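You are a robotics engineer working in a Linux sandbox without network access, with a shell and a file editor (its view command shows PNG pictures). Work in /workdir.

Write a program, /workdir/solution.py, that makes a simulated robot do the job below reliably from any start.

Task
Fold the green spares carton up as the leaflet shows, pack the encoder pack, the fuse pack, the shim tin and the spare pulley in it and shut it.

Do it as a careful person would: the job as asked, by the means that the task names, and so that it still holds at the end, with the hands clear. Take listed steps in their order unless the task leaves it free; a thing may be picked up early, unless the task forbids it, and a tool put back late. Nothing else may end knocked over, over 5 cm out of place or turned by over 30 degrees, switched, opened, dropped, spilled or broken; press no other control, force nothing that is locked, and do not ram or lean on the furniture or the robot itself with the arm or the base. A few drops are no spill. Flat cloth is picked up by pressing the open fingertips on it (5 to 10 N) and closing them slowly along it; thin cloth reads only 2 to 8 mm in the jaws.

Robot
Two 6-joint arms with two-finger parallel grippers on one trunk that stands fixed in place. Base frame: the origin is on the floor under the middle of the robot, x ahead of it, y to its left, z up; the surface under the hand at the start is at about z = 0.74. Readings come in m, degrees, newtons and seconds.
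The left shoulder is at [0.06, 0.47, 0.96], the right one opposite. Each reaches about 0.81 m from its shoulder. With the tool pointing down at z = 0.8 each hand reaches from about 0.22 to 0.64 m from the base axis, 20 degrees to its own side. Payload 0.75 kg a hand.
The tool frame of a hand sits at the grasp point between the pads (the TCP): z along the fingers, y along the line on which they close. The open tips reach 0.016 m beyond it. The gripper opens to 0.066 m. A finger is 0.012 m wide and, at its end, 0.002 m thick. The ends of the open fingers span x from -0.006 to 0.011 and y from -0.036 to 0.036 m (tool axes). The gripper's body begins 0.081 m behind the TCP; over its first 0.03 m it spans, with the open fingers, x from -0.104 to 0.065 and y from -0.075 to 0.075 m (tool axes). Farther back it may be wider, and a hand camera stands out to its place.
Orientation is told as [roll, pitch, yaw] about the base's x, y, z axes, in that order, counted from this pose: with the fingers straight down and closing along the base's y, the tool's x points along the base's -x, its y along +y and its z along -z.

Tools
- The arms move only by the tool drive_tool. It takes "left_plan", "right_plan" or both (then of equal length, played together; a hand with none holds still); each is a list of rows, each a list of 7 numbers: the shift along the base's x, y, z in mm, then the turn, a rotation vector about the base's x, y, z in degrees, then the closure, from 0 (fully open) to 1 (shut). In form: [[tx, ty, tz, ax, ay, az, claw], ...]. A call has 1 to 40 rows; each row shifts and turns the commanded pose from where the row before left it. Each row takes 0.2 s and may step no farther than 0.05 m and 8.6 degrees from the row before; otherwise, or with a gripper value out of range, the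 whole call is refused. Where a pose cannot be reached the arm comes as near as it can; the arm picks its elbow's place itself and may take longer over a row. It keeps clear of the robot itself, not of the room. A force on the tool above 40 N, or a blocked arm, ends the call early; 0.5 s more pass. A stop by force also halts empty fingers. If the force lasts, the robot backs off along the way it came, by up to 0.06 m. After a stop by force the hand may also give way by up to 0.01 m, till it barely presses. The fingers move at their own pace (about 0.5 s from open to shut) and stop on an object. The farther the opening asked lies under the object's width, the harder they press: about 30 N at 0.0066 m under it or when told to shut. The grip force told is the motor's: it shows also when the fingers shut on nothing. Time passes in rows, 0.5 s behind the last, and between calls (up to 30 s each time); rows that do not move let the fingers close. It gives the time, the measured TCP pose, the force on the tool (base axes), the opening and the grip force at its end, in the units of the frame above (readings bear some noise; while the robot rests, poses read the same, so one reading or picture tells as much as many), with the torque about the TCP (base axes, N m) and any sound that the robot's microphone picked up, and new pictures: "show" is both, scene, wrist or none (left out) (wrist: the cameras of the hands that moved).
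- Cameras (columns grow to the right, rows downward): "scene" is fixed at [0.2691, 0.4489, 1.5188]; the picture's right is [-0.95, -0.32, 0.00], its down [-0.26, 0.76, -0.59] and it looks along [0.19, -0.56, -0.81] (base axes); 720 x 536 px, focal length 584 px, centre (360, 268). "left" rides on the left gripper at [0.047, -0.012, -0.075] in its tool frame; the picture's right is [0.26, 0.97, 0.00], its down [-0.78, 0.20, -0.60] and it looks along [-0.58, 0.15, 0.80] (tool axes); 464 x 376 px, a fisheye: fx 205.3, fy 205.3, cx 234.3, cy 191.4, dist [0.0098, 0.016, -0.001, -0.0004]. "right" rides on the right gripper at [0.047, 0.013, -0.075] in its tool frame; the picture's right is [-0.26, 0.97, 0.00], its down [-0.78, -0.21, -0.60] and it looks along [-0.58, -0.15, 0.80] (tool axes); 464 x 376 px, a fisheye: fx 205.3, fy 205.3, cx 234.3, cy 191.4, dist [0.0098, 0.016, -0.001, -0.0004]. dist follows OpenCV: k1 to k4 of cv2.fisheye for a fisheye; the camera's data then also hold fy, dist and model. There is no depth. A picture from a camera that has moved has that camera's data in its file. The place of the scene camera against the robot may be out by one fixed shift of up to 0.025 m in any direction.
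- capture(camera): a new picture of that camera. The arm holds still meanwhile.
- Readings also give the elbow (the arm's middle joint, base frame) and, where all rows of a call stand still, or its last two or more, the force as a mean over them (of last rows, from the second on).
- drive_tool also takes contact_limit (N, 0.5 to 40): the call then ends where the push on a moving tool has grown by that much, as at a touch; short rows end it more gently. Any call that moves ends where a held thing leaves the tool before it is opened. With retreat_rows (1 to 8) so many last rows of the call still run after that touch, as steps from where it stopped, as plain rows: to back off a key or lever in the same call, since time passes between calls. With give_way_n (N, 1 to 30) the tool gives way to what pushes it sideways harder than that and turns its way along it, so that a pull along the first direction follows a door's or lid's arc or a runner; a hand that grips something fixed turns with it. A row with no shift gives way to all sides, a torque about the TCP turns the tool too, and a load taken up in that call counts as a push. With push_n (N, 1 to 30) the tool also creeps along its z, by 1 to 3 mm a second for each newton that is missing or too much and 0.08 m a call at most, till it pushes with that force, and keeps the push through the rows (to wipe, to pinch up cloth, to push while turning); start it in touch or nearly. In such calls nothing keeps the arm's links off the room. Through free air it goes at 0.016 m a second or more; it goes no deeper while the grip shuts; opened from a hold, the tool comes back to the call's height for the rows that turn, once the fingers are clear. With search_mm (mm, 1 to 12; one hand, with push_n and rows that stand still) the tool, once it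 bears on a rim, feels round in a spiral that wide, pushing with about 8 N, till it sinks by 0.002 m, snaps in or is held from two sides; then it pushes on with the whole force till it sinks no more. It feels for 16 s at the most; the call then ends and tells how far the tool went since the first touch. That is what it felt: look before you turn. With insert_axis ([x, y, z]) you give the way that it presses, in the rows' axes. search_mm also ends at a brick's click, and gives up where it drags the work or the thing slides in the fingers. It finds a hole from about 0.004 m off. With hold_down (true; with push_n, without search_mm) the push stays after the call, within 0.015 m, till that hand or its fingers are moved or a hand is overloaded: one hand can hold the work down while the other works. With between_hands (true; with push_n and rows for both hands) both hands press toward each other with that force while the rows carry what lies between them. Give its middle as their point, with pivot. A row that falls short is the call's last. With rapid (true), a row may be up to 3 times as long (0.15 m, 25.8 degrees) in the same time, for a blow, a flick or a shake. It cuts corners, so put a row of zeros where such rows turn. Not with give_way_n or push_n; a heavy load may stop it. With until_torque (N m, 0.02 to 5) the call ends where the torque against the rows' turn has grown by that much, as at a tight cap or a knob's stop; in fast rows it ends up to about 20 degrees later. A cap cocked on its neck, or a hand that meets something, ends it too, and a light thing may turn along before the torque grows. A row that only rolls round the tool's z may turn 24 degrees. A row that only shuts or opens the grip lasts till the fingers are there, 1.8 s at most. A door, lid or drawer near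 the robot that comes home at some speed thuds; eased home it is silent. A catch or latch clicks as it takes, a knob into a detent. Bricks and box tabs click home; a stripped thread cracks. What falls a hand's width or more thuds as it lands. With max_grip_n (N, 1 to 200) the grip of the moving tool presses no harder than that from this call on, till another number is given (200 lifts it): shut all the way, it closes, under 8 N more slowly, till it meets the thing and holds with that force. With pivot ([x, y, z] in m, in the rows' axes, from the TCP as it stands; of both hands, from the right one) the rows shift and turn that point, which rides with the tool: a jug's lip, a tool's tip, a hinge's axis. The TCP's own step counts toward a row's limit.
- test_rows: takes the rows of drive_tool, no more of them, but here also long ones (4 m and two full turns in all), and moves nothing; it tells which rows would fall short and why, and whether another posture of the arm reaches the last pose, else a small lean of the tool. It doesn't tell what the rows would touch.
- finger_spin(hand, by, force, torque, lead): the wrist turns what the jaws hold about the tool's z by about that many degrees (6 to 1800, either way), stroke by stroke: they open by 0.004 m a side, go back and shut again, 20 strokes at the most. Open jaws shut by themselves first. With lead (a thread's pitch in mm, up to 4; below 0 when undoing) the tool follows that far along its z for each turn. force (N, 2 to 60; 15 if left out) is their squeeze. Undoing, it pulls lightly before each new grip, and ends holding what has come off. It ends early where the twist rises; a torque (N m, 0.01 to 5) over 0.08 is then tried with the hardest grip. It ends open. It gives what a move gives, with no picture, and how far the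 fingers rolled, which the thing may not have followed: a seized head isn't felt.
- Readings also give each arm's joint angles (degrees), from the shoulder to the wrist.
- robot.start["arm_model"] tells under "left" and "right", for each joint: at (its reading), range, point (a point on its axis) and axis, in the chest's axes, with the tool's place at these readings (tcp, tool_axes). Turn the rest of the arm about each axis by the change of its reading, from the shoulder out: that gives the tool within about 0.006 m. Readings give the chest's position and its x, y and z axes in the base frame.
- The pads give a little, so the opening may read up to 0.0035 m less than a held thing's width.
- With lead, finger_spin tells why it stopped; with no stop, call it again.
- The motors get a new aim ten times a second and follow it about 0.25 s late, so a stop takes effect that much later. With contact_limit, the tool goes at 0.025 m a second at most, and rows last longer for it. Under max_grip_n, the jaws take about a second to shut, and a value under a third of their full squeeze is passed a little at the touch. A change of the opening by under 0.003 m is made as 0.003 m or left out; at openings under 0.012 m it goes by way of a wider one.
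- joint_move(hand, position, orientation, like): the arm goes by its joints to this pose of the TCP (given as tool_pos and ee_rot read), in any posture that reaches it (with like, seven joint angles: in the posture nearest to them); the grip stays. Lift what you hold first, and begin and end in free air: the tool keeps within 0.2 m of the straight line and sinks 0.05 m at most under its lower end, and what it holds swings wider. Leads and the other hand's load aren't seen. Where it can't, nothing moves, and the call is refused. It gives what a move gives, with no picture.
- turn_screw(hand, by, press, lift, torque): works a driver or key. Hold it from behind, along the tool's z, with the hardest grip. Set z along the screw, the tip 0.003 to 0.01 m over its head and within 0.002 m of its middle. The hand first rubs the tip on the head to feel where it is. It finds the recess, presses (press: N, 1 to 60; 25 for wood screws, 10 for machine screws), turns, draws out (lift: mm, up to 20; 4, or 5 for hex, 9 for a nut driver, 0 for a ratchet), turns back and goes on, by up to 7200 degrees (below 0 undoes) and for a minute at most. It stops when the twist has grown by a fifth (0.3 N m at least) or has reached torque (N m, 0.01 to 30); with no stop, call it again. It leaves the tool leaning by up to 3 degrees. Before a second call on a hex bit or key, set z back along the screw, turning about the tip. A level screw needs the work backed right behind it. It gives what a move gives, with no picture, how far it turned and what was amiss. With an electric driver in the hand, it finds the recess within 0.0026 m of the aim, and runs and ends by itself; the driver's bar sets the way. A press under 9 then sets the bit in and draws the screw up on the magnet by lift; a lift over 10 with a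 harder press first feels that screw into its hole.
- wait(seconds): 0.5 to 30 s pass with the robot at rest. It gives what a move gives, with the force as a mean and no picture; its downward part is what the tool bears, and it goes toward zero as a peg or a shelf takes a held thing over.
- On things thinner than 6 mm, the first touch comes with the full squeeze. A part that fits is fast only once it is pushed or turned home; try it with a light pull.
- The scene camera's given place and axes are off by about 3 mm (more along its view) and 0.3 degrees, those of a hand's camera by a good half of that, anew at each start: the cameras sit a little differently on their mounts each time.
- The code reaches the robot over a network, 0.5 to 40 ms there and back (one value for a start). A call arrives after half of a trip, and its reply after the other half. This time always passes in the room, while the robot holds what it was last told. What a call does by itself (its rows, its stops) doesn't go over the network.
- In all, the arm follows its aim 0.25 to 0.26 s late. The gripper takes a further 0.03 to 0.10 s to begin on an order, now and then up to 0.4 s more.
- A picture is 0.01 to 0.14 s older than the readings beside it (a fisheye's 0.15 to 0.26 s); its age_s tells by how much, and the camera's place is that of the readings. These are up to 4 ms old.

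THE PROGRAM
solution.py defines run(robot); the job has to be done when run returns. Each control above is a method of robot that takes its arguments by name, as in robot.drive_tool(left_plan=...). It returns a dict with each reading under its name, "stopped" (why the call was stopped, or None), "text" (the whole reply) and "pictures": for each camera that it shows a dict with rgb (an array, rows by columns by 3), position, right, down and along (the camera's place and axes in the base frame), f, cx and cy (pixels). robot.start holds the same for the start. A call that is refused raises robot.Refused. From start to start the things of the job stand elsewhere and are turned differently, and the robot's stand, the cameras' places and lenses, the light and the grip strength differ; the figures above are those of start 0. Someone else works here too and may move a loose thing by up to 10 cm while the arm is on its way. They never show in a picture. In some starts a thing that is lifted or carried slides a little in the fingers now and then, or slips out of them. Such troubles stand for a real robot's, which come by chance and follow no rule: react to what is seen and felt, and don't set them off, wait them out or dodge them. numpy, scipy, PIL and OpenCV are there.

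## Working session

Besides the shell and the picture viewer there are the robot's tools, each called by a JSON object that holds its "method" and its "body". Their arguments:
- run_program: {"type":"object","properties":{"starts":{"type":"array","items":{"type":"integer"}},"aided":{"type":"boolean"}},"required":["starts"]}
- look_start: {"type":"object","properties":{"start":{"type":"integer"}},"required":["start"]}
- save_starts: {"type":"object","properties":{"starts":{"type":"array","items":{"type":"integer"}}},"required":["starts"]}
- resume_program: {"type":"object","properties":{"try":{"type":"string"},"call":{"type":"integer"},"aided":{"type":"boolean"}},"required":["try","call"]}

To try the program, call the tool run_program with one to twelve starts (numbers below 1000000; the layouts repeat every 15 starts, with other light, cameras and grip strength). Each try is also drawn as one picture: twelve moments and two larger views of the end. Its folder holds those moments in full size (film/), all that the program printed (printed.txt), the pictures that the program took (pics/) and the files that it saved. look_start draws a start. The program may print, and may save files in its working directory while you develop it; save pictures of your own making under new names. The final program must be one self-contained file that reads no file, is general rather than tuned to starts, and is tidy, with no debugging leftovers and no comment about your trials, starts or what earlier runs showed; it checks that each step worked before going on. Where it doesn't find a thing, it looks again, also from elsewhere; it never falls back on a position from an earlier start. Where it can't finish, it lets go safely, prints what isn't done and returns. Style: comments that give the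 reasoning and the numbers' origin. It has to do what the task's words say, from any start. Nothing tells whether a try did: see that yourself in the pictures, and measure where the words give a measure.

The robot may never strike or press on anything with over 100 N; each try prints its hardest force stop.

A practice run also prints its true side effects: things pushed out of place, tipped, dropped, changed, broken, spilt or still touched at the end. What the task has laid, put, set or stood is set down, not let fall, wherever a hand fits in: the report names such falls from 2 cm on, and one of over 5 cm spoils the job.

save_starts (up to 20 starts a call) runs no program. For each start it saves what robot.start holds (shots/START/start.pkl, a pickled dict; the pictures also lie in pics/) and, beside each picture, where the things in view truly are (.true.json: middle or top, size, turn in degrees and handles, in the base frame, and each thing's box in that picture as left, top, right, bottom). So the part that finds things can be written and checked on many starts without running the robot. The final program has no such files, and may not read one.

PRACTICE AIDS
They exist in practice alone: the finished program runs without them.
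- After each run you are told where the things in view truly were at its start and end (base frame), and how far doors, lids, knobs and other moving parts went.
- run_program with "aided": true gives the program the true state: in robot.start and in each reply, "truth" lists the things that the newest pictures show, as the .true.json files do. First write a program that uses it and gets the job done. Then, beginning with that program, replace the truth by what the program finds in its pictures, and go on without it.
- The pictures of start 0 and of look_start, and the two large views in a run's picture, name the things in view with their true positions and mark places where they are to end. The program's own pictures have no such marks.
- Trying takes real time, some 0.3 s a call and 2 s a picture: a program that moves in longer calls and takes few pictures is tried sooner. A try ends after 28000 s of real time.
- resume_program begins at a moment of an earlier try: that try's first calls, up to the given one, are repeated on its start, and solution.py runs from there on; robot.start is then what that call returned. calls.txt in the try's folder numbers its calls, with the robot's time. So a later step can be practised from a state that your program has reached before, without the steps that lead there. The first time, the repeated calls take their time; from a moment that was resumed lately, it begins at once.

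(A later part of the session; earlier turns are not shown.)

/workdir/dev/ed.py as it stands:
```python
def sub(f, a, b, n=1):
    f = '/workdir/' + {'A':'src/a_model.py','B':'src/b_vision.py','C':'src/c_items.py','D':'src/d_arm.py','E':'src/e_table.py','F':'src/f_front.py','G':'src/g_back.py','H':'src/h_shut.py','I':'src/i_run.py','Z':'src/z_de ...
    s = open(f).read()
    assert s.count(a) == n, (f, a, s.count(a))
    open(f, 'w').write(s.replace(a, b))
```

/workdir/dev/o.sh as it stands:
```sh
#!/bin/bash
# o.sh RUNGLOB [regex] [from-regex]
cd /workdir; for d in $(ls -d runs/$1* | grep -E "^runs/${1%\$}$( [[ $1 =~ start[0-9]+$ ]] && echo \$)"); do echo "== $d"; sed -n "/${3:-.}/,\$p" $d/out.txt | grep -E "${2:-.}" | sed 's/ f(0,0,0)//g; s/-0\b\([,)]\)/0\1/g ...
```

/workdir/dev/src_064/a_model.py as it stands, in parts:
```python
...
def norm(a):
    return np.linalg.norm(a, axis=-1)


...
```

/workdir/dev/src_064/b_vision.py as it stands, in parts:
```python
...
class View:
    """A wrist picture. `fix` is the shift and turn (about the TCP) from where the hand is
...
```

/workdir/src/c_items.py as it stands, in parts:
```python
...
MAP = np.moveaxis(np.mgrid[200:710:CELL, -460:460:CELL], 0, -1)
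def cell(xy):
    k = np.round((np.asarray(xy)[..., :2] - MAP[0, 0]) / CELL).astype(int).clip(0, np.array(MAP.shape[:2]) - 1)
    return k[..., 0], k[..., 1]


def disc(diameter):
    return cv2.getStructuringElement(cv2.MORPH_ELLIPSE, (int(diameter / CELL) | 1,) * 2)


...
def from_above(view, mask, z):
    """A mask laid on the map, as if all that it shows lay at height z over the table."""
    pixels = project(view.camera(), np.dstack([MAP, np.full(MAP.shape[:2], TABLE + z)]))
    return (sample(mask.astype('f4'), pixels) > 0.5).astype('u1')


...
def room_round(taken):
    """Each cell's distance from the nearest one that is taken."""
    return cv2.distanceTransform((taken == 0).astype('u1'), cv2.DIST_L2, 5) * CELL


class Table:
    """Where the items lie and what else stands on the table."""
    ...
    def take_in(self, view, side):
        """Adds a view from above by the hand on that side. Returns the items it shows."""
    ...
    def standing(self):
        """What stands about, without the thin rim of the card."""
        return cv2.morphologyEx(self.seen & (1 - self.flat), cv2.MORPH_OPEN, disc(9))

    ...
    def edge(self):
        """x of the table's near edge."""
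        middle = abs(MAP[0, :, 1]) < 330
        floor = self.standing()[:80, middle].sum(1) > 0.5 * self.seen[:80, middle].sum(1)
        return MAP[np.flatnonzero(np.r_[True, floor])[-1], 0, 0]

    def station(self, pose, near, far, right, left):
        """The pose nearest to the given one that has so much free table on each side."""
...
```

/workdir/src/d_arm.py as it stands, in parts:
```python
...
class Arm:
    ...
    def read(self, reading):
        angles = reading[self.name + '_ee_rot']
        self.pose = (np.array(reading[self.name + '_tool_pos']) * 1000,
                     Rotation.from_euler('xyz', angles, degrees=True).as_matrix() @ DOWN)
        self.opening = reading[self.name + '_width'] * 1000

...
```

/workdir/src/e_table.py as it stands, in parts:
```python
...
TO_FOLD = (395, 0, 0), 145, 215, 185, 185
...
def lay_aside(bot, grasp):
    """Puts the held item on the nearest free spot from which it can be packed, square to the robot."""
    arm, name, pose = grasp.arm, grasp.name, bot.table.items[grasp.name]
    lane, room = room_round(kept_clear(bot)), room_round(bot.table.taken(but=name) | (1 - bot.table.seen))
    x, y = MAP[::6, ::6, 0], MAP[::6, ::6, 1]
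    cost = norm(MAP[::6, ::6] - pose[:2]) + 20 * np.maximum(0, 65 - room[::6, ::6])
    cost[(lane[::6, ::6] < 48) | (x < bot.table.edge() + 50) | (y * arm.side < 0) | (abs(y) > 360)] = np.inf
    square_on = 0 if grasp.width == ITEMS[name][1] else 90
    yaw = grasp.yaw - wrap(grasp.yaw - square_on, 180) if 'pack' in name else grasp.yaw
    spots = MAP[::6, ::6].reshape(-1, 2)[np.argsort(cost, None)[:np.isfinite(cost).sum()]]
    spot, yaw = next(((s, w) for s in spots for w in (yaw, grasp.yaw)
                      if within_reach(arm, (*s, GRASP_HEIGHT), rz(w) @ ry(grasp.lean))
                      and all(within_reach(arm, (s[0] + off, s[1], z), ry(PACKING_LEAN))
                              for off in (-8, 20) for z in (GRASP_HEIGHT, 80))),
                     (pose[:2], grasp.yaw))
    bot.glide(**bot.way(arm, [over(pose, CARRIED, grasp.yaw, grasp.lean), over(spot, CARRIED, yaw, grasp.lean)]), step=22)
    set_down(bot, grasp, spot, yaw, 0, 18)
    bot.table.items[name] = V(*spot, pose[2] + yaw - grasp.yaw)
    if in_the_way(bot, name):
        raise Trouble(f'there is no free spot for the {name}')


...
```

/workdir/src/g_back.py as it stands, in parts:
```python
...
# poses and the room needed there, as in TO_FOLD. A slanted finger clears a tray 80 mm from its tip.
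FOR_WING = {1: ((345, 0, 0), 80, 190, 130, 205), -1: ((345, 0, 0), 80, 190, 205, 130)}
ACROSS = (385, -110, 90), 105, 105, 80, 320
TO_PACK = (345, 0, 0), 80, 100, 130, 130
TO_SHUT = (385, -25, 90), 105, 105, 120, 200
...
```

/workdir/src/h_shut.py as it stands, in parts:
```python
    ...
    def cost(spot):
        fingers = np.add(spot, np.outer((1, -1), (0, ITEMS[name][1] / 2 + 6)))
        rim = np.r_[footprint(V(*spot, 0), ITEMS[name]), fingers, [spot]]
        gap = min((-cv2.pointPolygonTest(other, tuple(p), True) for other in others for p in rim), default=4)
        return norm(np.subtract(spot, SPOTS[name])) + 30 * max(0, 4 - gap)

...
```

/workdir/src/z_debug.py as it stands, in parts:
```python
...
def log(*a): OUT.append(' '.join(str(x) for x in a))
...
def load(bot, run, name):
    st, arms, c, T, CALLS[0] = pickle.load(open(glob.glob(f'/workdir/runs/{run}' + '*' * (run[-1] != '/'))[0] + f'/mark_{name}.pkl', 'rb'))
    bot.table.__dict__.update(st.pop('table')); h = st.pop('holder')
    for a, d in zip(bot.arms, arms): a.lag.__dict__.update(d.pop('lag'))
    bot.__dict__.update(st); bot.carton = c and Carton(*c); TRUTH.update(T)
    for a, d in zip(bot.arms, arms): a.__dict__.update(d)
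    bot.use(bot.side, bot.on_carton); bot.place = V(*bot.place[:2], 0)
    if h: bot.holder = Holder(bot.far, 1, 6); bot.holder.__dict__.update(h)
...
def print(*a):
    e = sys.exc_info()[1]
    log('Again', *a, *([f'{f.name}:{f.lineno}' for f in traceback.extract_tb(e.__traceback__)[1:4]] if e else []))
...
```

View /tmp/m.png

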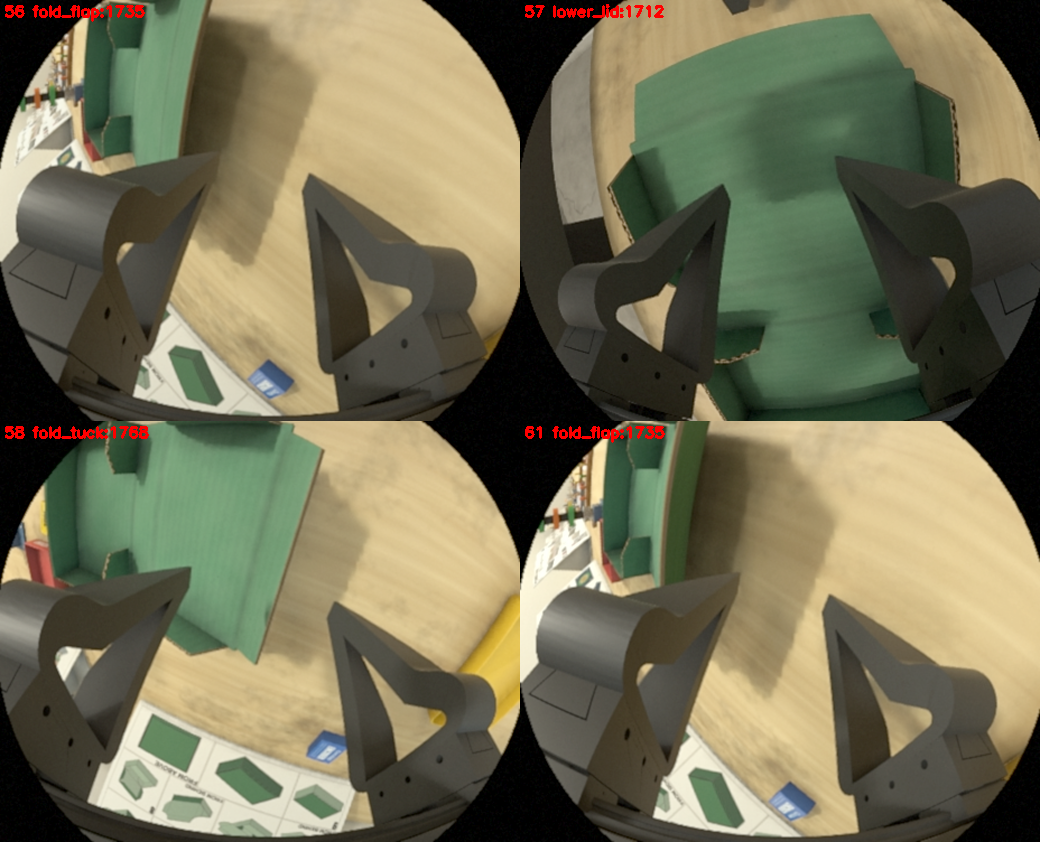

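```bash
cd /workdir; python3 - <<'E'
import re,glob
for d in sorted(glob.glob('runs/071*')+glob.glob('runs/064*')):
    L=open(d+'/out.txt').read().split('\n'); o=[];p=[]
    for i,l in enumerate(L):
        m=re.match(r'\[\d+\] (\w+):(\d+) ([LR])\(([-\d]+),([-\d]+),([-\d]+)\) e\(([^)]*)\) f\(([^)]*)\) F\(([^)]*)\)',l)
        if not m: continue
        if m[1]=='press_down' and m[8].endswith('-6'): p.append(m[3]+m[6])
        if m[1]=='fold_flap' and 'press_down' in L[i+1] : o.append(f'{m[3]}z{m[6]} e({m[7]}) F({m[9]})')
    print(d[5:],' '.join(p)); print('     ',' | '.join(o[:3]))
E
grep -E "fix" runs/071_start1/out.txt | sed -E 's/.*#([0-9]+) (\w+):[0-9]+ (.) m(....) fix\(([^)]*)\).*/\1 \2 \3 \5/' | awk '{split($4,a,","); printf "%s%s:%s ", $1,$3,a[3]}'
```

```text
064_start0 R7 L7 L6 L6 R5 R6 L8 L7 L6 L7 R6 R6 L8 R5
      Lz2 e(0.3,1.2,0.1) F(-7,6,4) | Rz3 e(3.3,4.6,1.1) F(-7,6,6) | Lz4 e(7.9,-5.5,2.3) F(11,10,11)
064_start1 R6 L6 L6 L6 R6 R6 L5 L5 L7 L6
      
064_start12 R8 L7 R8 L5 L6 L5 R6 R6 L7 L6 L7 L7 R6 R5 L6 L6 L6 L6 R6
      Lz2 e(-0.7,2.1,0.4) F(-7,5,4) | Rz3 e(0.1,1.7,1.2) F(-10,9,15) | Rz1 e(0.6,1.7,-0.8) F(-6,5,4)
064_start13 L6 L6 R6 R7 L5 L5 L6 L7 R7 R7 L6 R7
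      Lz3 e(0.2,2.0,0.5) F(-8,5,4) | Rz3 e(2.4,3.2,1.0) F(-8,8,9) | Lz2 e(3.0,-1.2,0.4) F(7,7,7)
064_start4 R6 L6 R5 L6 L6 L7 R5 R6 L7 L6 L6 L7 R6 R5 L7 R6
      Lz3 e(0.2,0.6,0.7) F(-6,5,4) | Rz2 e(1.4,0.8,0.4) F(-7,5,4) | Lz2 e(1.0,-2.6,0.3) F(6,5,7)
064_start6 R7 L6 L6 L5 R6 R5 L6 L6 L6 L7 R6 R7 L7 R6
      Lz3 e(1.6,2.5,1.0) F(-8,4,3) | Rz4 e(1.6,2.7,1.9) F(-7,6,5) | Lz5 e(9.5,-8.8,2.8) F(17,10,20)
071_start1 R6 L6 L6 L6 R5 R5 L7 L7 L6 L8 R7 R6 L6 R7 R6 R7
      Lz3 e(2.3,2.9,0.7) F(-9,6,5) | Rz2 e(-0.0,1.4,0.2) F(-5,5,4) | Lz4 e(11.2,-6.9,2.0) F(18,13,18)
071_start2 R7 L5 L5 L6 R5 R7 L5 L5 L5 L7 R6
      
071_start3 R7 L5 L5 L5 R6 R7 L6 L5 L6 L6 R6 R7 L6 L7 R6
      Lz2 e(0.7,2.0,-0.5) F(-4,3,4) | Rz2 e(1.2,0.6,0.2) F(-6,5,4) | Rz3 e(0.2,0.4,0.8) F(-5,4,3)
071_start5 R4 L6 R4 L6 L5 L6 R5 R5 L6 L6 L6 L7 R6 R6 L7 R6
      Lz2 e(-1.5,1.4,0.1) F(-6,5,4) | Rz2 e(3.1,2.1,0.1) F(-7,3,5) | Lz2 e(-0.2,0.4,-0.3) F(4,5,4)
071_start7 R7 L7 L6 L5 R5 R7 L7 L7 L6 L7 R7 R6 L6 R6
      Lz2 e(0.2,1.2,-0.2) F(-6,4,3) | Rz2 e(1.3,1.0,-0.1) F(-8,6,4) | Lz4 e(7.4,-5.9,2.2) F(8,7,9)
071_start8 R6 L4 L4 L6 R6 R6 L5 L5 L5 L5 R6 R6 L6 R6
      Lz2 e(0.7,2.6,-0.0) F(-7,4,4) | Rz2 e(2.5,3.0,0.2) F(-8,6,4) | Lz2 e(1.4,-0.8,0.0) F(4,5,3)
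11r:1.1 12l:-0.9 13l:-0.7 14l:-1.0 15r:3.0 16r:2.6 17r:2.7 18r:2.3 19r:-0.6 20l:-2.3 21l:-1.4 22l:-1.9 23r:-0.7 24l:-0.6 25l:0.2 26l:0.0 27r:1.2 28r:0.9 29l:0.2 30r:6.2 31r:3.4 32r:5.5 33r:2.8 34l:-1.0 35l:-0.4 36r:1.9 37l:0.3 38r:1.9 39l:0.8 40r:0.4 41r:0.5 42r:1.2 43l:-0.1 44l:-0.1 45r:1.5 46l:1.2 47l:0.1 48l:-0.4 49r:0.4 50l:-0.2 51r:1.3 52l:-0.3 53r:-0.8 54r:1.6 55r:1.4 56l:-0.4 57r:0.7 58l:1.1 61l:-0.4 62r:0.4 63l:1.7 66l:-0.3 67r:1.2 68l:2.2 71r:2.3 72r:1.3 73l:0.8 74r:0.7 
```

```bash
cd /workdir; W=170 dev/o.sh 071_start3 "fold_flap|press_down|lower_lid|wing|Again" "MARK wing1" | sed -E 's/(lbe|rbe|wt|iw)=[0-9~]+ //g; s/ w[0-9]+\/[0-9]+//g' | cut -c1-150 | sed -n '3,24p;33,41p'
```

```text
[627] fold_flap:1735 R(145,157,19) e(-0.9,1.4,-2.6) F(-5,3,4) 
   >> #48 fold_flap:1735 r m0.87 fix(-0.1,-1.1,-1.1,-1.0,-1.3,0.2) true (343,0,-1) est (2.2,1.0,0.5)  bw=15 llw=96
[631] lower_lid:1712 L(136,-15,56) e(0.5,-0.3,0.7) F(0,-1,3) 
   >> #49 lower_lid:1712 l m0.82 fix(-1.0,1.4,-1.3,1.1,0.5,1.0) true (343,0,-1) est (2.3,0.9,0.3)  bw=15 llw=96
[633] lower_lid:1713 L(137,-14,22) e(-0.8,1.0,1.3) F(-8,-6,3) 
[634] fold_flap:1737 R(153,135,8) e(-0.5,-0.5,-1.2) F(-7,3,4) 
[635] fold_flap:1738 R(163,112,2) e(1.2,0.6,0.2) F(-6,5,4) 
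[636] press_down:1244 L(139,-14,14) e(-0.6,0.7,1.6) F(-7,-6,3) 
[638] press_down:1245 L(140,-14,6) e(0.2,0.8,2.7) f(0,0,-6) F(-1,-3,13) 
[639] press_down:1249 L(140,-14,5) e(-0.1,-0.2,-0.3) f(0,0,-14) F(2,3,13) 
[640] fold_flap:1740 R(163,102,18) e(1.2,-0.1,-3.0) f(0,-6,4) F(3,4,-11) 
[641] fold_flap:1743 R(163,95,21) e(0.7,-1.5,-2.2) f(0,-7,2) F(3,5,-9) L(140,-15,5) e(-0.4,-0.3,-0.3) f(0,3,-14) F(7,2,13) 
[642] fold_flap:1743 R(153,74,31) e(-8.3,-15.0,6.1) f(-3,-5,4) F(2,3,-5) L(140,-15,5) e(-0.3,-0.4,-0.3) f(2,3,-14) F(1,1,13) 
[642] fold_flap:1743 R(145,62,29) e(-16.4,-19.7,4.0) f(-3,-3,2) F(-7,5,3) L(140,-15,5) e(-0.3,-0.3,-0.3) f(2,2,-14) F(-1,1,12) 
[643] fold_flap:1743 R(155,66,22) e(-6.4,-8.4,0.7) f(-1,-2,0) F(-4,3,4) L(140,-15,5) e(-0.3,-0.3,-0.3) f(1,2,-14) F(6,4,13) 
[644] fold_flap:1743 R(158,65,18) e(-3.5,-4.1,0.8) f(-1,0,0) F(-7,4,4) L(140,-15,5) e(-0.2,-0.4,-0.3) f(2,1,-14) F(6,6,12) 
[645] fold_flap:1743 R(162,63,12) e(0.2,-2.1,0.3) f(-1,0,0) F(-7,5,4) L(140,-15,5) e(-0.2,-0.4,-0.3) f(2,1,-14) F(-1,0,14) 
[646] fold_flap:1743 R(161,65,11) e(-0.4,-0.7,-0.8) f(-3,2,1) F(7,-6,-6) L(140,-15,5) e(-0.2,-0.4,-0.3) f(3,0,-14) F(-4,-1,14) 
[657] fold_flap:1745 R(162,93,22) e(-0.0,-1.5,-2.2) F(9,-6,-6) 
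[659] fold_flap:1746 R(152,123,101) e(0.4,-0.5,-1.6) F(8,-4,-4) 
[662] fold_flap:1748 L(135,-15,47) e(0.4,-0.3,-3.0) F(11,8,-5) 
[666] fold_flap:1749 L(47,-199,151) e(-0.2,1.0,1.1) F(7,5,-4) 
[688] fold_flap:1737 R(152,134,9) e(-0.8,-1.0,-0.2) F(-6,3,4) 
[690] fold_flap:1738 R(162,111,3) e(0.2,0.4,0.8) F(-5,4,3) 
[691] press_down:1244 L(139,-15,14) e(-0.6,0.4,1.7) F(-8,-6,4) 
[692] press_down:1245 L(141,-15,7) e(0.6,-0.3,3.8) f(0,0,-6) F(-12,-10,15) 
[693] press_down:1249 L(140,-15,7) e(-0.2,-0.0,-0.0) f(0,0,-14) F(6,6,13) 
[695] fold_flap:1740 R(158,90,26) e(-3.8,-12.0,5.8) f(0,-6,4) F(1,2,-6) 
[696] fold_flap:1743 R(156,83,29) e(-6.0,-13.4,5.8) f(0,-7,2) F(-3,5,1) L(140,-15,7) e(-0.4,-0.0,-0.0) f(0,3,-14) F(-1,-3,14) 
[696] fold_flap:1743 R(158,82,28) e(-4.1,-7.6,3.1) f(-1,-4,0) F(-7,8,5) L(140,-15,7) e(-0.3,-0.0,-0.0) f(0,2,-14) F(5,2,12) 
[697] fold_flap:1743 R(158,77,26) e(-4.1,-4.6,0.9) f(-1,-3,-1) F(-6,6,6) L(140,-15,7) e(-0.4,-0.1,-0.1) f(1,1,-14) F(3,3,12) 
```

```bash
cd /workdir; W=200 dev/o.sh 071_start2 "." "MARK ear2" | sed -E 's/(lbe|rbe)=[-0-9~]+ //g' | cut -c1-170 | sed -n '4,19p'
```

```text
[276] let_go:1279 L(21,-60,88) e(0.5,-1.9,-2.1) F(6,7,-5) w66/0 
[280] work_from:1293 R(4,198,150) e(-0.1,-0.9,0.1) F(8,-5,-2) w66/0 L(7,-202,150) e(-0.8,-0.2,0.1) F(8,4,-4) w66/0 
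[282] raise_front_wall:1482 L(-37,-97,64) e(-2.2,-0.3,0.5) F(0,0,2) w33/0 
   >> #23 raise_front_wall:1482 l m0.79 fix(-0.5,-0.5,0.2,0.7,-0.9,-2.1) true (385,1,1) est (1.8,0.4,0.6)  ls=82 rs=86 lfe=81 rfe=78 rbe=-45
[285] raise_front_wall:1483 R(-142,99,25) e(-1.6,-1.1,-1.5) F(-3,5,4) w66/0 
   >> #24 raise_front_wall:1483 r m0.92 fix(2.3,-6.5,-0.6,-0.9,-0.9,0.1) true (385,1,1) est (1.8,0.8,0.4)  ls=82 rs=86 lfe=81 rfe=78 rbe=-45
[286] raise_front_wall:1484 R(-142,98,10) e(-1.5,-0.0,-1.7) F(-3,4,3) w66/0 L(-33,-96,54) e(1.7,-0.4,1.1) F(1,2,3) w33/0 
[287] raise_front_wall:1484 R(-138,97,13) e(1.6,-0.9,0.6) F(-5,4,2) w66/0 L(-34,-96,54) e(1.0,-0.3,0.5) F(2,1,2) w33/0 
[289] raise_front_wall:1485 L(-36,-93,22) e(-0.6,0.2,-3.1) F(1,1,5) w2/20 
[291] raise_front_wall:1486 L(-30,-92,51) e(0.6,1.6,-1.8) F(2,2,-6) w2/19 
[292] raise_front_wall:1487 R(-136,89,4) e(0.0,0.0,0.0) F(1,-1,1) w65/0 STOP stopped in row 4 (right hand): the force on the tool passed its limit at 48 N (the readings a
Again Trying to fold the front wall up: stopped in row 4 (right hand): the force on the tool passed its limit at 48 N (the readings are from after the stop); the commande
[293] clear_hands:2036 R(-134,88,5) e(1.7,-1.9,0.8) F(1,-1,0) w66/0 L(-29,-91,47) e(0.8,1.6,-3.7) F(5,6,-2) w2/20 
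[296] clear_hands:2043 R(-120,134,51) e(-0.9,-1.8,-2.8) F(4,-3,-6) w66/0 
[298] clear_hands:2043 L(-22,-105,115) e(-0.9,-1.1,-1.1) F(-1,1,-5) w2/0 
[301] survey:1041 L(348,190,235) e(-2.3,0.0,-4.9) F(7,-7,0) w66/0 R(348,-186,239) e(-2.1,4.2,-1.1) F(-6,-6,-3) w66/0 
```

```bash
cd /workdir; W=200 dev/o.sh 071_start2 "roll_inner|>>|Again|lock_front|MARK" "MARK front" | sed -E 's/(lbe|rbe)=[-0-9~]+ //g; s/ fix\([^)]*\)//; s/ L\(.*//; s/roll_inner_wall://' | cut -c1-150 | sed -n '1,36p'
```

```text
== runs/071_start2
MARK front call 197 t 348.3
   >> #31 square_sides:1520 r m0.94 true (389,5,-3) est (0.9,2.4,1.0)  ls=84 rs=83 lfe=82 rfe=82~77 fw=51
   >> #32 square_sides:1520 l m0.94 true (389,5,-3) est (1.1,2.3,1.0)  ls=84 rs=83 lfe=82 rfe=82 fw=51
   >> #33 hold:1264 l m0.79 true (391,6,-3) est (0.2,-1.1,1.0)  ls=92 rs=92 lfe=88~83 rfe=88~84 fw=50
[380] 1554 R(-152,55,82) e(-1.4,-0.9,1.3) F(-2,7,2) w24/0 
   >> #34 1554 r m0.84 true (391,6,-3) est (1.3,-3.4,0.6)  ls=92 rs=92 lfe=88~83 rfe=88 fw=50
[381] 1555 R(-151,56,52) e(-1.3,0.2,0.6) F(2,-2,3) w24/0 
[383] 1557 R(-96,58,82) e(4.8,1.6,3.0) f(2,0,0) F(-6,9,0) w24/0 
[384] 1559 R(-95,57,83) e(7.2,0.9,2.1) f(3,0,0) F(-1,-1,2) w56/0
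[385] 1559 R(-84,59,83) e(6.2,3.7,1.1) f(4,0,-1) F(-7,7,1) w56/0
[386] 1559 R(-72,59,78) e(3.1,3.5,0.4) f(3,-1,-5) F(-8,10,4) w55/0
[386] 1559 R(-61,57,68) e(3.2,2.1,-2.4) f(2,-3,-7) F(-6,9,4) w56/0
[387] 1559 R(-56,57,59) e(0.5,2.3,-0.4) f(0,-2,-7) F(-4,8,6) w56/0
[388] 1559 R(-54,57,47) e(-0.1,1.8,-0.6) f(-1,-3,-9) F(-2,7,8) w56/0
[388] 1559 R(-56,57,35) e(-1.8,1.2,-2.9) f(-2,-4,-10) F(2,1,7) w56/0
[389] 1559 R(-61,55,29) e(-4.8,-0.6,-2.3) f(-2,-4,-9) F(4,2,7) w57/1
[390] 1561 R(-49,59,27) e(6.9,3.5,-0.2) f(2,0,-6) F(0,-3,4) w47/0
[391] 1561 R(-45,59,23) e(4.0,3.5,-1.3) f(2,0,-6) F(-8,9,5) w39/2
[392] 1561 R(-46,57,19) e(-0.2,1.6,0.2) f(2,0,-5) F(-9,12,8) w37/3
[393] 1561 R(-46,56,16) e(-0.8,0.3,1.8) f(2,0,-5) F(-4,1,9) w37/3
[394] 1561 R(-46,56,10) e(-0.8,0.2,1.4) f(2,0,-4) F(-5,3,8) w37/2
[395] 1561 R(-45,55,8) e(0.4,-0.6,1.8) f(2,0,-5) F(-2,-2,8) w37/5
[397] 1563 R(-55,58,6) e(4.5,2.3,0.5) f(0,0,-3) F(6,-5,-3) w21/16 
Again Trying to roll the inner wall in and lock it: the inner wall has not come to lie against the front wall lock_front:1592 1565
[417] lock_front:1595 R(-57,56,81) e(0.4,0.0,3.1) F(-6,9,0) w20/0 
   >> #37 lock_front:1597 r m0.86 true (391,4,-3) est (2.1,-4.7,0.1)  lfe=90~84 rfe=90~85 wt=70~90 iw=108~90
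MARK locked call 244 t 418.1
   >> #38 hold:1264 l m0.85 true (391,4,-3) est (0.6,-1.8,1.0)  lfe=90~84 rfe=90~85 wt=70~90 iw=108~90
   >> #39 sweep_ear:1442 r m0.93 true (392,2,-3) est (0.4,-1.8,0.6)  lfe=90~84 rfe=90~85 wt=70~90 iw=108~90
   >> #40 fold_back_ear:1624 r m0.90 true (392,2,-3) est (0.8,-2.6,0.2)  lfe=90~84 rfe=90~85 wt=70~90 iw=107~90
MARK bear1 call 264 t 456.6
   >> #41 hold:1264 r m0.64 true (390,3,-2) est (-23.2,-1.2,0.7)  ls=92 rs=92 lfe=88~84 rfe=88 fw=52~88 wt=54~90 iw=63~90
   >> #42 hold:1264 r m0.72 true (377,4,-4) est (-19.2,-0.9,0.8)  ls=92 rs=92 lfe=88~84 rfe=88 fw=47~87 wt=53~90 iw=62~90
   >> #43 sweep_ear:1442 l m0.88 true (369,3,-7) est (-2.4,-0.6,0.9)  ls=92 rs=90 lfe=88~84 rfe=86 fw=44~87 wt=54~90 iw=62~90
   >> #44 sweep_ear:1442 l m0.91 true (369,3,-7) est (-0.1,-1.2,0.9)  ls=92 rs=90 lfe=88~84 rfe=86 fw=44~87 wt=54~90 iw=62~90
```

```bash
cd /workdir; W=200 dev/o.sh 071_start7 "set_down|lay_aside|Again|pick_up:11[0-9]+ .*w[0-5]|place" | cut -c1-150 | sed -n '1,34p'; grep -h "roll_inner_wall:1563" runs/071*/out.txt | sed 's/.*F(/F(/' | tr '\n' ' '; cat src/c_items.py | sed -n '75,170p'
```

```text
== runs/071_start7
[12] pick_up:1150 R(343,-163,27) e(-1.1,0.1,0.3) F(2,2,4) w56/0 
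[13] pick_up:1151 R(343,-163,6) e(-1.1,0.7,0.6) F(1,1,3) w56/0 
[16] pick_up:1154 R(343,-163,4) e(-1.2,0.3,-0.6) F(1,2,4) w33/7 
[19] lay_aside:1213 R(343,-236,45) e(-0.7,-1.0,-0.4) F(5,6,-5) w33/7 
[20] set_down:1172 R(344,-236,29) e(-0.1,-1.3,0.3) F(2,2,3) w33/7 
[22] set_down:1176 R(343,-237,4) e(-1.2,-1.8,0.2) f(0,0,-2) F(-3,-2,9) w33/7 
[23] set_down:1179 R(343,-237,2) e(-1.3,-1.6,-2.0) F(-2,-2,3) w51/0 
[25] set_down:1181 R(343,-236,27) e(0.0,0.3,-0.1) F(6,6,-5) w51/0 
[34] pick_up:1154 R(572,-60,5) e(1.8,1.7,0.4) F(-3,-3,2) w39/6 
[38] lay_aside:1213 R(571,-353,41) e(-0.7,-1.7,-3.8) F(9,2,-5) w39/7 
[39] set_down:1172 R(572,-351,31) e(-0.2,0.6,2.0) F(-2,-2,6) w39/7 
[40] set_down:1172 R(572,-350,31) e(0.2,1.4,2.0) F(-4,0,8) w39/6 
[42] set_down:1172 R(573,-350,29) e(1.2,1.2,0.5) F(-8,-2,3) w39/6 
[44] set_down:1176 R(586,-348,30) e(13.9,3.3,26.3) f(0,0,-2) F(-6,-1,17) w39/7 the right forearm leant on something, up to 25 N 
Again Trying to clear a place: the shim tin does not get down make_room:1231 lay_aside:1214 set_down:1178
[54] set_down:1172 R(570,-62,29) e(0.4,-0.4,0.4) F(0,0,2) w39/6 
[56] set_down:1176 R(571,-61,5) e(1.2,0.2,1.2) f(0,0,-2) F(-12,-10,7) w39/7 
[57] set_down:1179 R(573,-60,5) e(3.0,1.2,1.3) F(1,2,1) w57/0 
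[58] set_down:1181 R(564,-64,25) e(0.9,-1.8,-3.6) F(13,13,-6) w57/0 
[82] pick_up:1154 R(573,-58,7) e(2.5,2.7,2.0) F(4,4,4) w39/6 
[86] lay_aside:1213 R(571,-352,42) e(-0.9,-0.9,-3.0) F(10,1,-6) w39/6 
[87] set_down:1172 R(572,-351,34) e(0.0,0.0,0.0) F(-1,-1,0) w39/6 STOP stopped in row 4 (right hand): the arm was blocked (forearm on something outsid
Again Trying to clear a place: stopped in row 4 (right hand): the arm was blocked (forearm on something outside); the commanded pose is now the measur
[97] set_down:1172 R(570,-64,24) e(-0.9,-3.2,-5.3) F(-6,-4,2) w39/7 
[98] set_down:1172 R(571,-62,27) e(0.7,-0.8,-1.7) F(0,1,-4) w39/6 
[100] set_down:1176 R(572,-60,7) e(1.1,1.1,2.8) f(0,0,-2) F(-11,-10,7) w39/7 
[101] set_down:1179 R(574,-59,7) e(3.4,1.9,3.4) F(2,3,1) w57/0 
[102] set_down:1181 R(565,-62,29) e(0.8,-0.1,-1.0) F(14,13,-6) w57/0 
[127] pick_up:1154 R(574,-57,7) e(2.6,2.6,2.4) F(-8,-7,4) w38/6 
[131] lay_aside:1213 R(572,-352,42) e(-0.2,-0.5,-3.3) F(10,4,-6) w38/7 
[132] set_down:1172 R(576,-351,37) e(3.9,0.4,7.9) F(0,-1,6) w38/7 the right forearm leant on something, up to 14 N 
[133] set_down:1172 R(575,-351,35) e(2.9,-0.2,6.2) F(-4,-2,8) w38/7 the right forearm leant on something, up to 15 N 
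[135] set_down:1172 R(575,-351,35) e(3.1,-0.2,6.1) F(-3,-2,9) w38/7 the right forearm leant on something, up to 16 N 
F(5,-9,-1) w8/26  F(6,-5,-3) w21/16  F(4,-6,-0) w9/18  F(7,-13,-4) w8/22  F(3,-6,-7) w9/18 hardest press of base, trunk or arm so far: 33 N  F(7,-12,-3) w8/33  def find_item(view, masks, name, near=None, within=np.inf, floor=0):
    """x, y and yaw of an item, or None. Of the patches of its colour the best shaped counts."""
    size = ITEMS[name]
    patch = from_above(view, masks[name], floor + size[2])
    patch = cv2.morphologyEx(patch, cv2.MORPH_OPEN, square(2))
    patch = cv2.morphologyEx(patch, cv2.MORPH_CLOSE, disc(16 if name == 'shim tin' else 7))  # over the print
    best = (5. if floor else 3., None)  # in the carton, shade and fingers cut into the outline
    for contour in cv2.findContours(patch, cv2.RETR_EXTERNAL, cv2.CHAIN_APPROX_SIMPLE)[0]:
        hull = cv2.convexHull(contour)
        area = cv2.contourArea(hull)
        if 0.5 < area * CELL ** 2 / (size[0] * size[1]) < 2.2 and cv2.contourArea(contour) > 0.75 * area:
            pose, misfit = match_outline(MAP[hull[:, 0, 1], hull[:, 0, 0]], size, view.camera()['at'],
                                         TABLE + floor + size[2])
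            if misfit < best[0] and (near is None or norm(pose[:2] - near[:2]) < within):
                best = misfit, pose
    view.misfit = best[0]
    return best[1]


def footprint(pose, size, grow=0):
    """Points round an item's foot."""
    length, width, _ = size
    a = np.arange(0, 360, 30)
    rim = np.c_[cosd(a), sind(a)]
    rim = (np.sign(rim) if length > width else rim) * (V(length, width) / 2 + grow)
    return pose[:2] + rim @ rz(pose[2])[:2, :2].T


def paint(image, outline):
    rows, columns = cell(outline)
    cv2.fillPoly(image, [np.c_[columns, rows].astype('i4')], 1)


def room_round(taken):
    """Each cell's distance from the nearest one that is taken."""
    return cv2.distanceTransform((taken == 0).astype('u1'), cv2.DIST_L2, 5) * CELL


class Table:
    """Where the items lie and what else stands on the table."""

    def __init__(self):
        self.items, self.packed = {}, {}
        self.seen, self.flat = np.zeros((2, *MAP.shape[:2]), 'u1')

    def take_in(self, view, side):
        """Adds a view from above by the hand on that side. Returns the items it shows."""
        masks, shown = colours(view), []
        flat = masks['flat'].astype('u1')
        for name, size in ITEMS.items():
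            pose = None if name in self.packed else find_item(view, masks, name)
            if pose is None:
                continue
            corners = [(*p, TABLE + z) for p in footprint(pose, size, 5) for z in (0, size[2])]
            cv2.fillConvexPoly(flat, cv2.convexHull(project(view.camera(), np.array(corners)).astype('i4')), 1)
            moved = name not in self.items or norm(pose[:2] - self.items[name][:2]) > 30
            if moved or side * pose[1] > 0:  # a hand judges best what it will pick up
                self.items[name] = pose
            shown.append(name)
        self.seen |= from_above(view, masks['seen'], 0)
        self.flat |= from_above(view, flat & masks['seen'], 0)  # parallax hides a different strip each time
        return shown

    def standing(self):
        """What stands about, without the thin rim of the card."""
        return cv2.morphologyEx(self.seen & (1 - self.flat), cv2.MORPH_OPEN, disc(9))

    def taken(self, but):
        taken = self.standing()
        for name, pose in self.items.items():
            if name != but:
                paint(taken, footprint(pose, ITEMS[name]))
        return taken

    def edge(self):
        """x of the table's near edge."""
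        middle = abs(MAP[0, :, 1]) < 330
        floor = self.standing()[:80, middle].sum(1) > 0.5 * self.seen[:80, middle].sum(1)
        return MAP[np.flatnonzero(np.r_[True, floor])[-1], 0, 0]

    def station(self, pose, near, far, right, left):
        """The pose nearest to the given one that has so much free table on each side."""
        x, xs, ys = max(pose[0], self.edge() + near), MAP[:, 0, 0], MAP[0, :, 1]
        lane = self.standing()[(xs > x - near + 20) & (xs < x + far)].sum(0)
        y = min(pose[1] + np.arange(-60, 61, 5),
                key=lambda y: lane[(ys > y - right) & (ys < y + left)].sum() + 2 * abs(y - pose[1]))
        return V(x, y, pose[2])
```

```bash
cd /workdir; sed -n '1,50p' src/c_items.py; cat dev/map.py | head -30; python3 dev/map.py 071_start7 071_start2 2>&1 | tail -3
```

```text
# ---------------------------------------------------------------- seeing the spares

# Length, width and height, measured in the pictures; what is as long as wide is round.
ITEMS = {'encoder pack': (54, 38, 18), 'fuse pack': (50, 34, 18),
         'shim tin': (40, 40, 18), 'spare pulley': (39, 39, 17)}

# The part of the table that the arms work on, as a map with a cell every CELL mm.
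CELL = 1.5
MAP = np.moveaxis(np.mgrid[200:710:CELL, -460:460:CELL], 0, -1)


def cell(xy):
    k = np.round((np.asarray(xy)[..., :2] - MAP[0, 0]) / CELL).astype(int).clip(0, np.array(MAP.shape[:2]) - 1)
    return k[..., 0], k[..., 1]


def disc(diameter):
    return cv2.getStructuringElement(cv2.MORPH_ELLIPSE, (int(diameter / CELL) | 1,) * 2)


def colours(view):
    """Masks of each item's colour, of what is 'flat' (table or card) and of what is 'seen' (not
    behind an arm). Colours are taken against the table's, which takes out the camera's cast."""
    r, g, b = cv2.split(view.rgb)
    red, yellow = (r - g) / (view.bright + 15), (g - b) / (view.bright + 15)
    wood = (red > 0.02) & (red < 0.13) & (yellow > 0.04) & (yellow < 0.18)
    wood &= view.bright > 0.5 * np.percentile(view.bright, 80)
    if wood.sum() < 500:
        raise Trouble('the table is not in view')
    red, yellow = red - np.median(red[wood]), yellow - np.median(yellow[wood])
    light = view.bright / np.median(view.bright[wood])
    card = (red < -0.12) & (yellow > -0.11) & (view.green > 0.5)
    dark = (light < 0.5) & (abs(red + 0.04) < 0.06) & (yellow > -0.16) & (yellow < -0.02) | (light < 0.15)
    dark &= view.green < 0.5  # not the shade in the carton
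    _, parts, sizes, _ = cv2.connectedComponentsWithStats(cv2.morphologyEx(dark.astype('u1'), cv2.MORPH_OPEN, square(3)))
    arms = (parts > 0) & (sizes[parts, cv2.CC_STAT_AREA] > 12000)  # they join the dark rim
    seen = cv2.dilate(arms.astype('u1'), square(5)) == 0
    return {'encoder pack': (yellow < -0.16) & (red < -0.08),
            'fuse pack': (yellow > 0.09) & (abs(red) < 0.07),
            'shim tin': seen & (light > 0.45) & (yellow < -0.04) & (yellow > -0.15) & (red < -0.02) & ~card,
            'spare pulley': seen & dark & (view.green < 0.25),
            'flat': card | (abs(red) < 0.04) & (abs(yellow) < 0.05) & ~dark,
            'seen': seen}


def from_above(view, mask, z):
    """A mask laid on the map, as if all that it shows lay at height z over the table."""
    pixels = project(view.camera(), np.dstack([MAP, np.full(MAP.shape[:2], TABLE + z)]))
    return (sample(mask.astype('f4'), pixels) > 0.5).astype('u1')
# map.py RUN... : standing maps at mark 'aside' -> /tmp/m.png
import sys,glob,pickle
exec(''.join(open(f).read() for f in sorted(glob.glob('/workdir/src/[a-y]_*.py'))))
ims=[]
for r in sys.argv[1:]:
    st=pickle.load(open(f'/workdir/runs/{r}/mark_aside.pkl','rb'))[0]; t=Table(); t.__dict__.update(st['table'])
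    im=np.dstack([t.standing()*255, t.seen*90, (t.seen&(1-t.flat))*160]).astype('u1')
    for y in (-200,0,200): im[:,cell(V(200,y))[1]]=128
    for x in (300,400,500): im[cell(V(x,0))[0]]=128
    ims.append(im[::-1,::-1]); print(r,t.edge(),*[t.station(*s)[:2] for s in (TO_FOLD,FOR_WING[1],FOR_WING[-1],ACROSS,TO_PACK,TO_SHUT)])
ims+=[0*ims[0]]*(len(ims)%2)
cv2.imwrite('/tmp/m.png',cv2.resize(np.vstack([np.hstack(ims[i:i+2]) for i in range(0,len(ims),2)])[...,::-1],None,fx=.85,fy=.85,interpolation=cv2.INTER_AREA))
071_start7 207.5 [395.  20.] [345.   0.] [345.  40.] [385. -85.] [345.   0.] [385. -25.]
071_start2 200.0 [395.   0.] [345.   0.] [345.   0.] [ 385. -110.] [345.   0.] [385. -25.]
```

View /tmp/m.png

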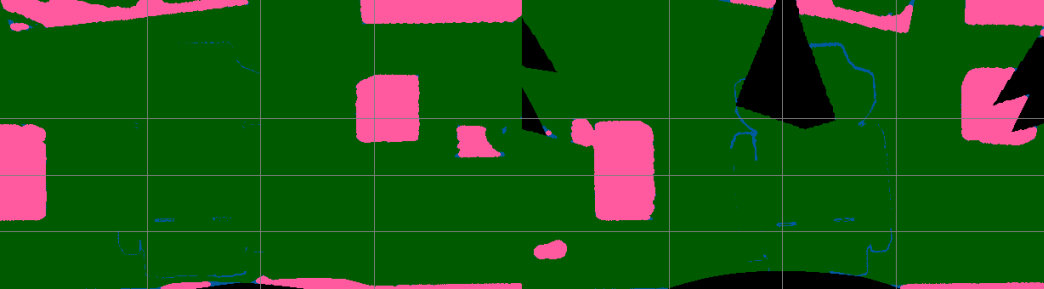

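```bash
cd /workdir; python3 - <<'E'
exec(open('/workdir/dev/ed.py').read())
# tall things
sub('C',"""            'flat': card |""","""            'tray': (yellow > 0.09) | (red > 0.1),
            'flat': card |""")
sub('C',"self.seen, self.flat = np.zeros((2, *MAP.shape[:2]), 'u1')","self.seen, self.flat, self.trays = np.zeros((3, *MAP.shape[:2]), 'u1')")
sub('C',"""        return shown

""","""        self.trays |= from_above(view, masks['tray'] & masks['seen'], 15)
        return shown

""")
sub('C',"""    def taken(self, but):""","""    def tall(self):
        \"\"\"Whatever stands within reach and is not one of the low yellow and red trays.\"\"\"
        trays = cv2.morphologyEx(cv2.morphologyEx(self.trays, cv2.MORPH_OPEN, disc(5)), cv2.MORPH_CLOSE, disc(60))
        within = (MAP[..., 0] > self.edge() + 40) & (MAP[..., 0] < 610)
        return cv2.morphologyEx(self.standing() & (room_round(trays) > 20) & within, cv2.MORPH_OPEN, disc(20))

    def taken(self, but):""")
sub('E',"""    cost[(lane""","""    inward, headroom = arm.shoulder[:2] - MAP[::6, ::6], room_round(bot.table.tall())
    forearm = MAP[::6, ::6] + 130 * inward / norm(inward)[..., None]  # so far it is under the roller's top
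    cost += 20 * np.maximum(0, np.maximum(120 - headroom[::6, ::6], 80 - headroom[cell(forearm)]))
    cost[(lane""")
sub('G',"FOR_WING = {1: ((345, 0, 0), 80, 190, 130, 205), -1: ((345, 0, 0), 80, 190, 205, 130)}","FOR_WING = {1: ((345, 0, 0), 80, 205, 130, 205), -1: ((345, 0, 0), 80, 205, 205, 130)}")
E
cat > dev/tall.py <<'E'
import sys,glob,pickle
exec(''.join(open(f).read() for f in sorted(glob.glob('/workdir/src/[a-y]_*.py'))))
ims=[]
for r in sys.argv[1:]:
    t=Table()
    for p in pickle.load(open(f'/workdir/runs/{r}/log.pkl','rb'))[:2]:
        v=View(p['pic'],p['tcp'],p['mount'],p['fix'],(1,)*6); t.take_in(v,1 if p['cam']=='left' else -1)
    im=np.dstack([t.standing()*255, t.trays*120+t.seen*60, t.tall()*255]).astype('u1')
    ims.append(im[::-1,::-1]); print(r,t.edge(),*[t.station(*s)[:2] for s in (TO_FOLD,FOR_WING[1],FOR_WING[-1],ACROSS,TO_PACK,TO_SHUT)])
ims+=[0*ims[0]]*(-len(ims)%3)
cv2.imwrite('/tmp/m.png',cv2.resize(np.vstack([np.hstack(ims[i:i+3]) for i in range(0,len(ims),3)])[...,::-1],None,fx=.6,fy=.6,interpolation=cv2.INTER_AREA))
E
python3 dev/tall.py 071_start{1,2,3,5,7,8} 064_start{0,4,6,12,13}
```

```text
071_start1 206.0 [395.   0.] [345.   0.] [345.   0.] [ 385. -110.] [345.   0.] [385. -25.]
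071_start2 200.0 [395.   0.] [345.   0.] [345.   0.] [ 385. -110.] [345.   0.] [385. -25.]
071_start3 200.0 [395.   0.] [345.   0.] [345.   0.] [ 385. -110.] [345.   0.] [385. -25.]
071_start5 200.0 [395.   0.] [345.   0.] [345. -35.] [ 385. -110.] [345.   0.] [385. -25.]
071_start7 206.0 [395.  30.] [345.   0.] [345.  45.] [385. -85.] [345.   0.] [385. -25.]
071_start8 204.5 [395.   0.] [345.   0.] [345.   0.] [ 385. -110.] [345.   0.] [385. -25.]
064_start0 200.0 [395.   0.] [345.   0.] [345.   0.] [ 385. -110.] [345.   0.] [385. -25.]
064_start4 200.0 [395.  15.] [345.   0.] [345.  35.] [ 385. -105.] [345.   0.] [385. -25.]
064_start6 204.5 [395.  25.] [345.   0.] [345.  45.] [385. -85.] [345.   0.] [385. -25.]
064_start12 264.5 [409.5  40. ] [345.   0.] [345.  50.] [ 385. -110.] [345.   0.] [385. -25.]
064_start13 200.0 [395.  15.] [345.   0.] [345.  35.] [ 385. -110.] [345.   0.] [385. -25.]
```

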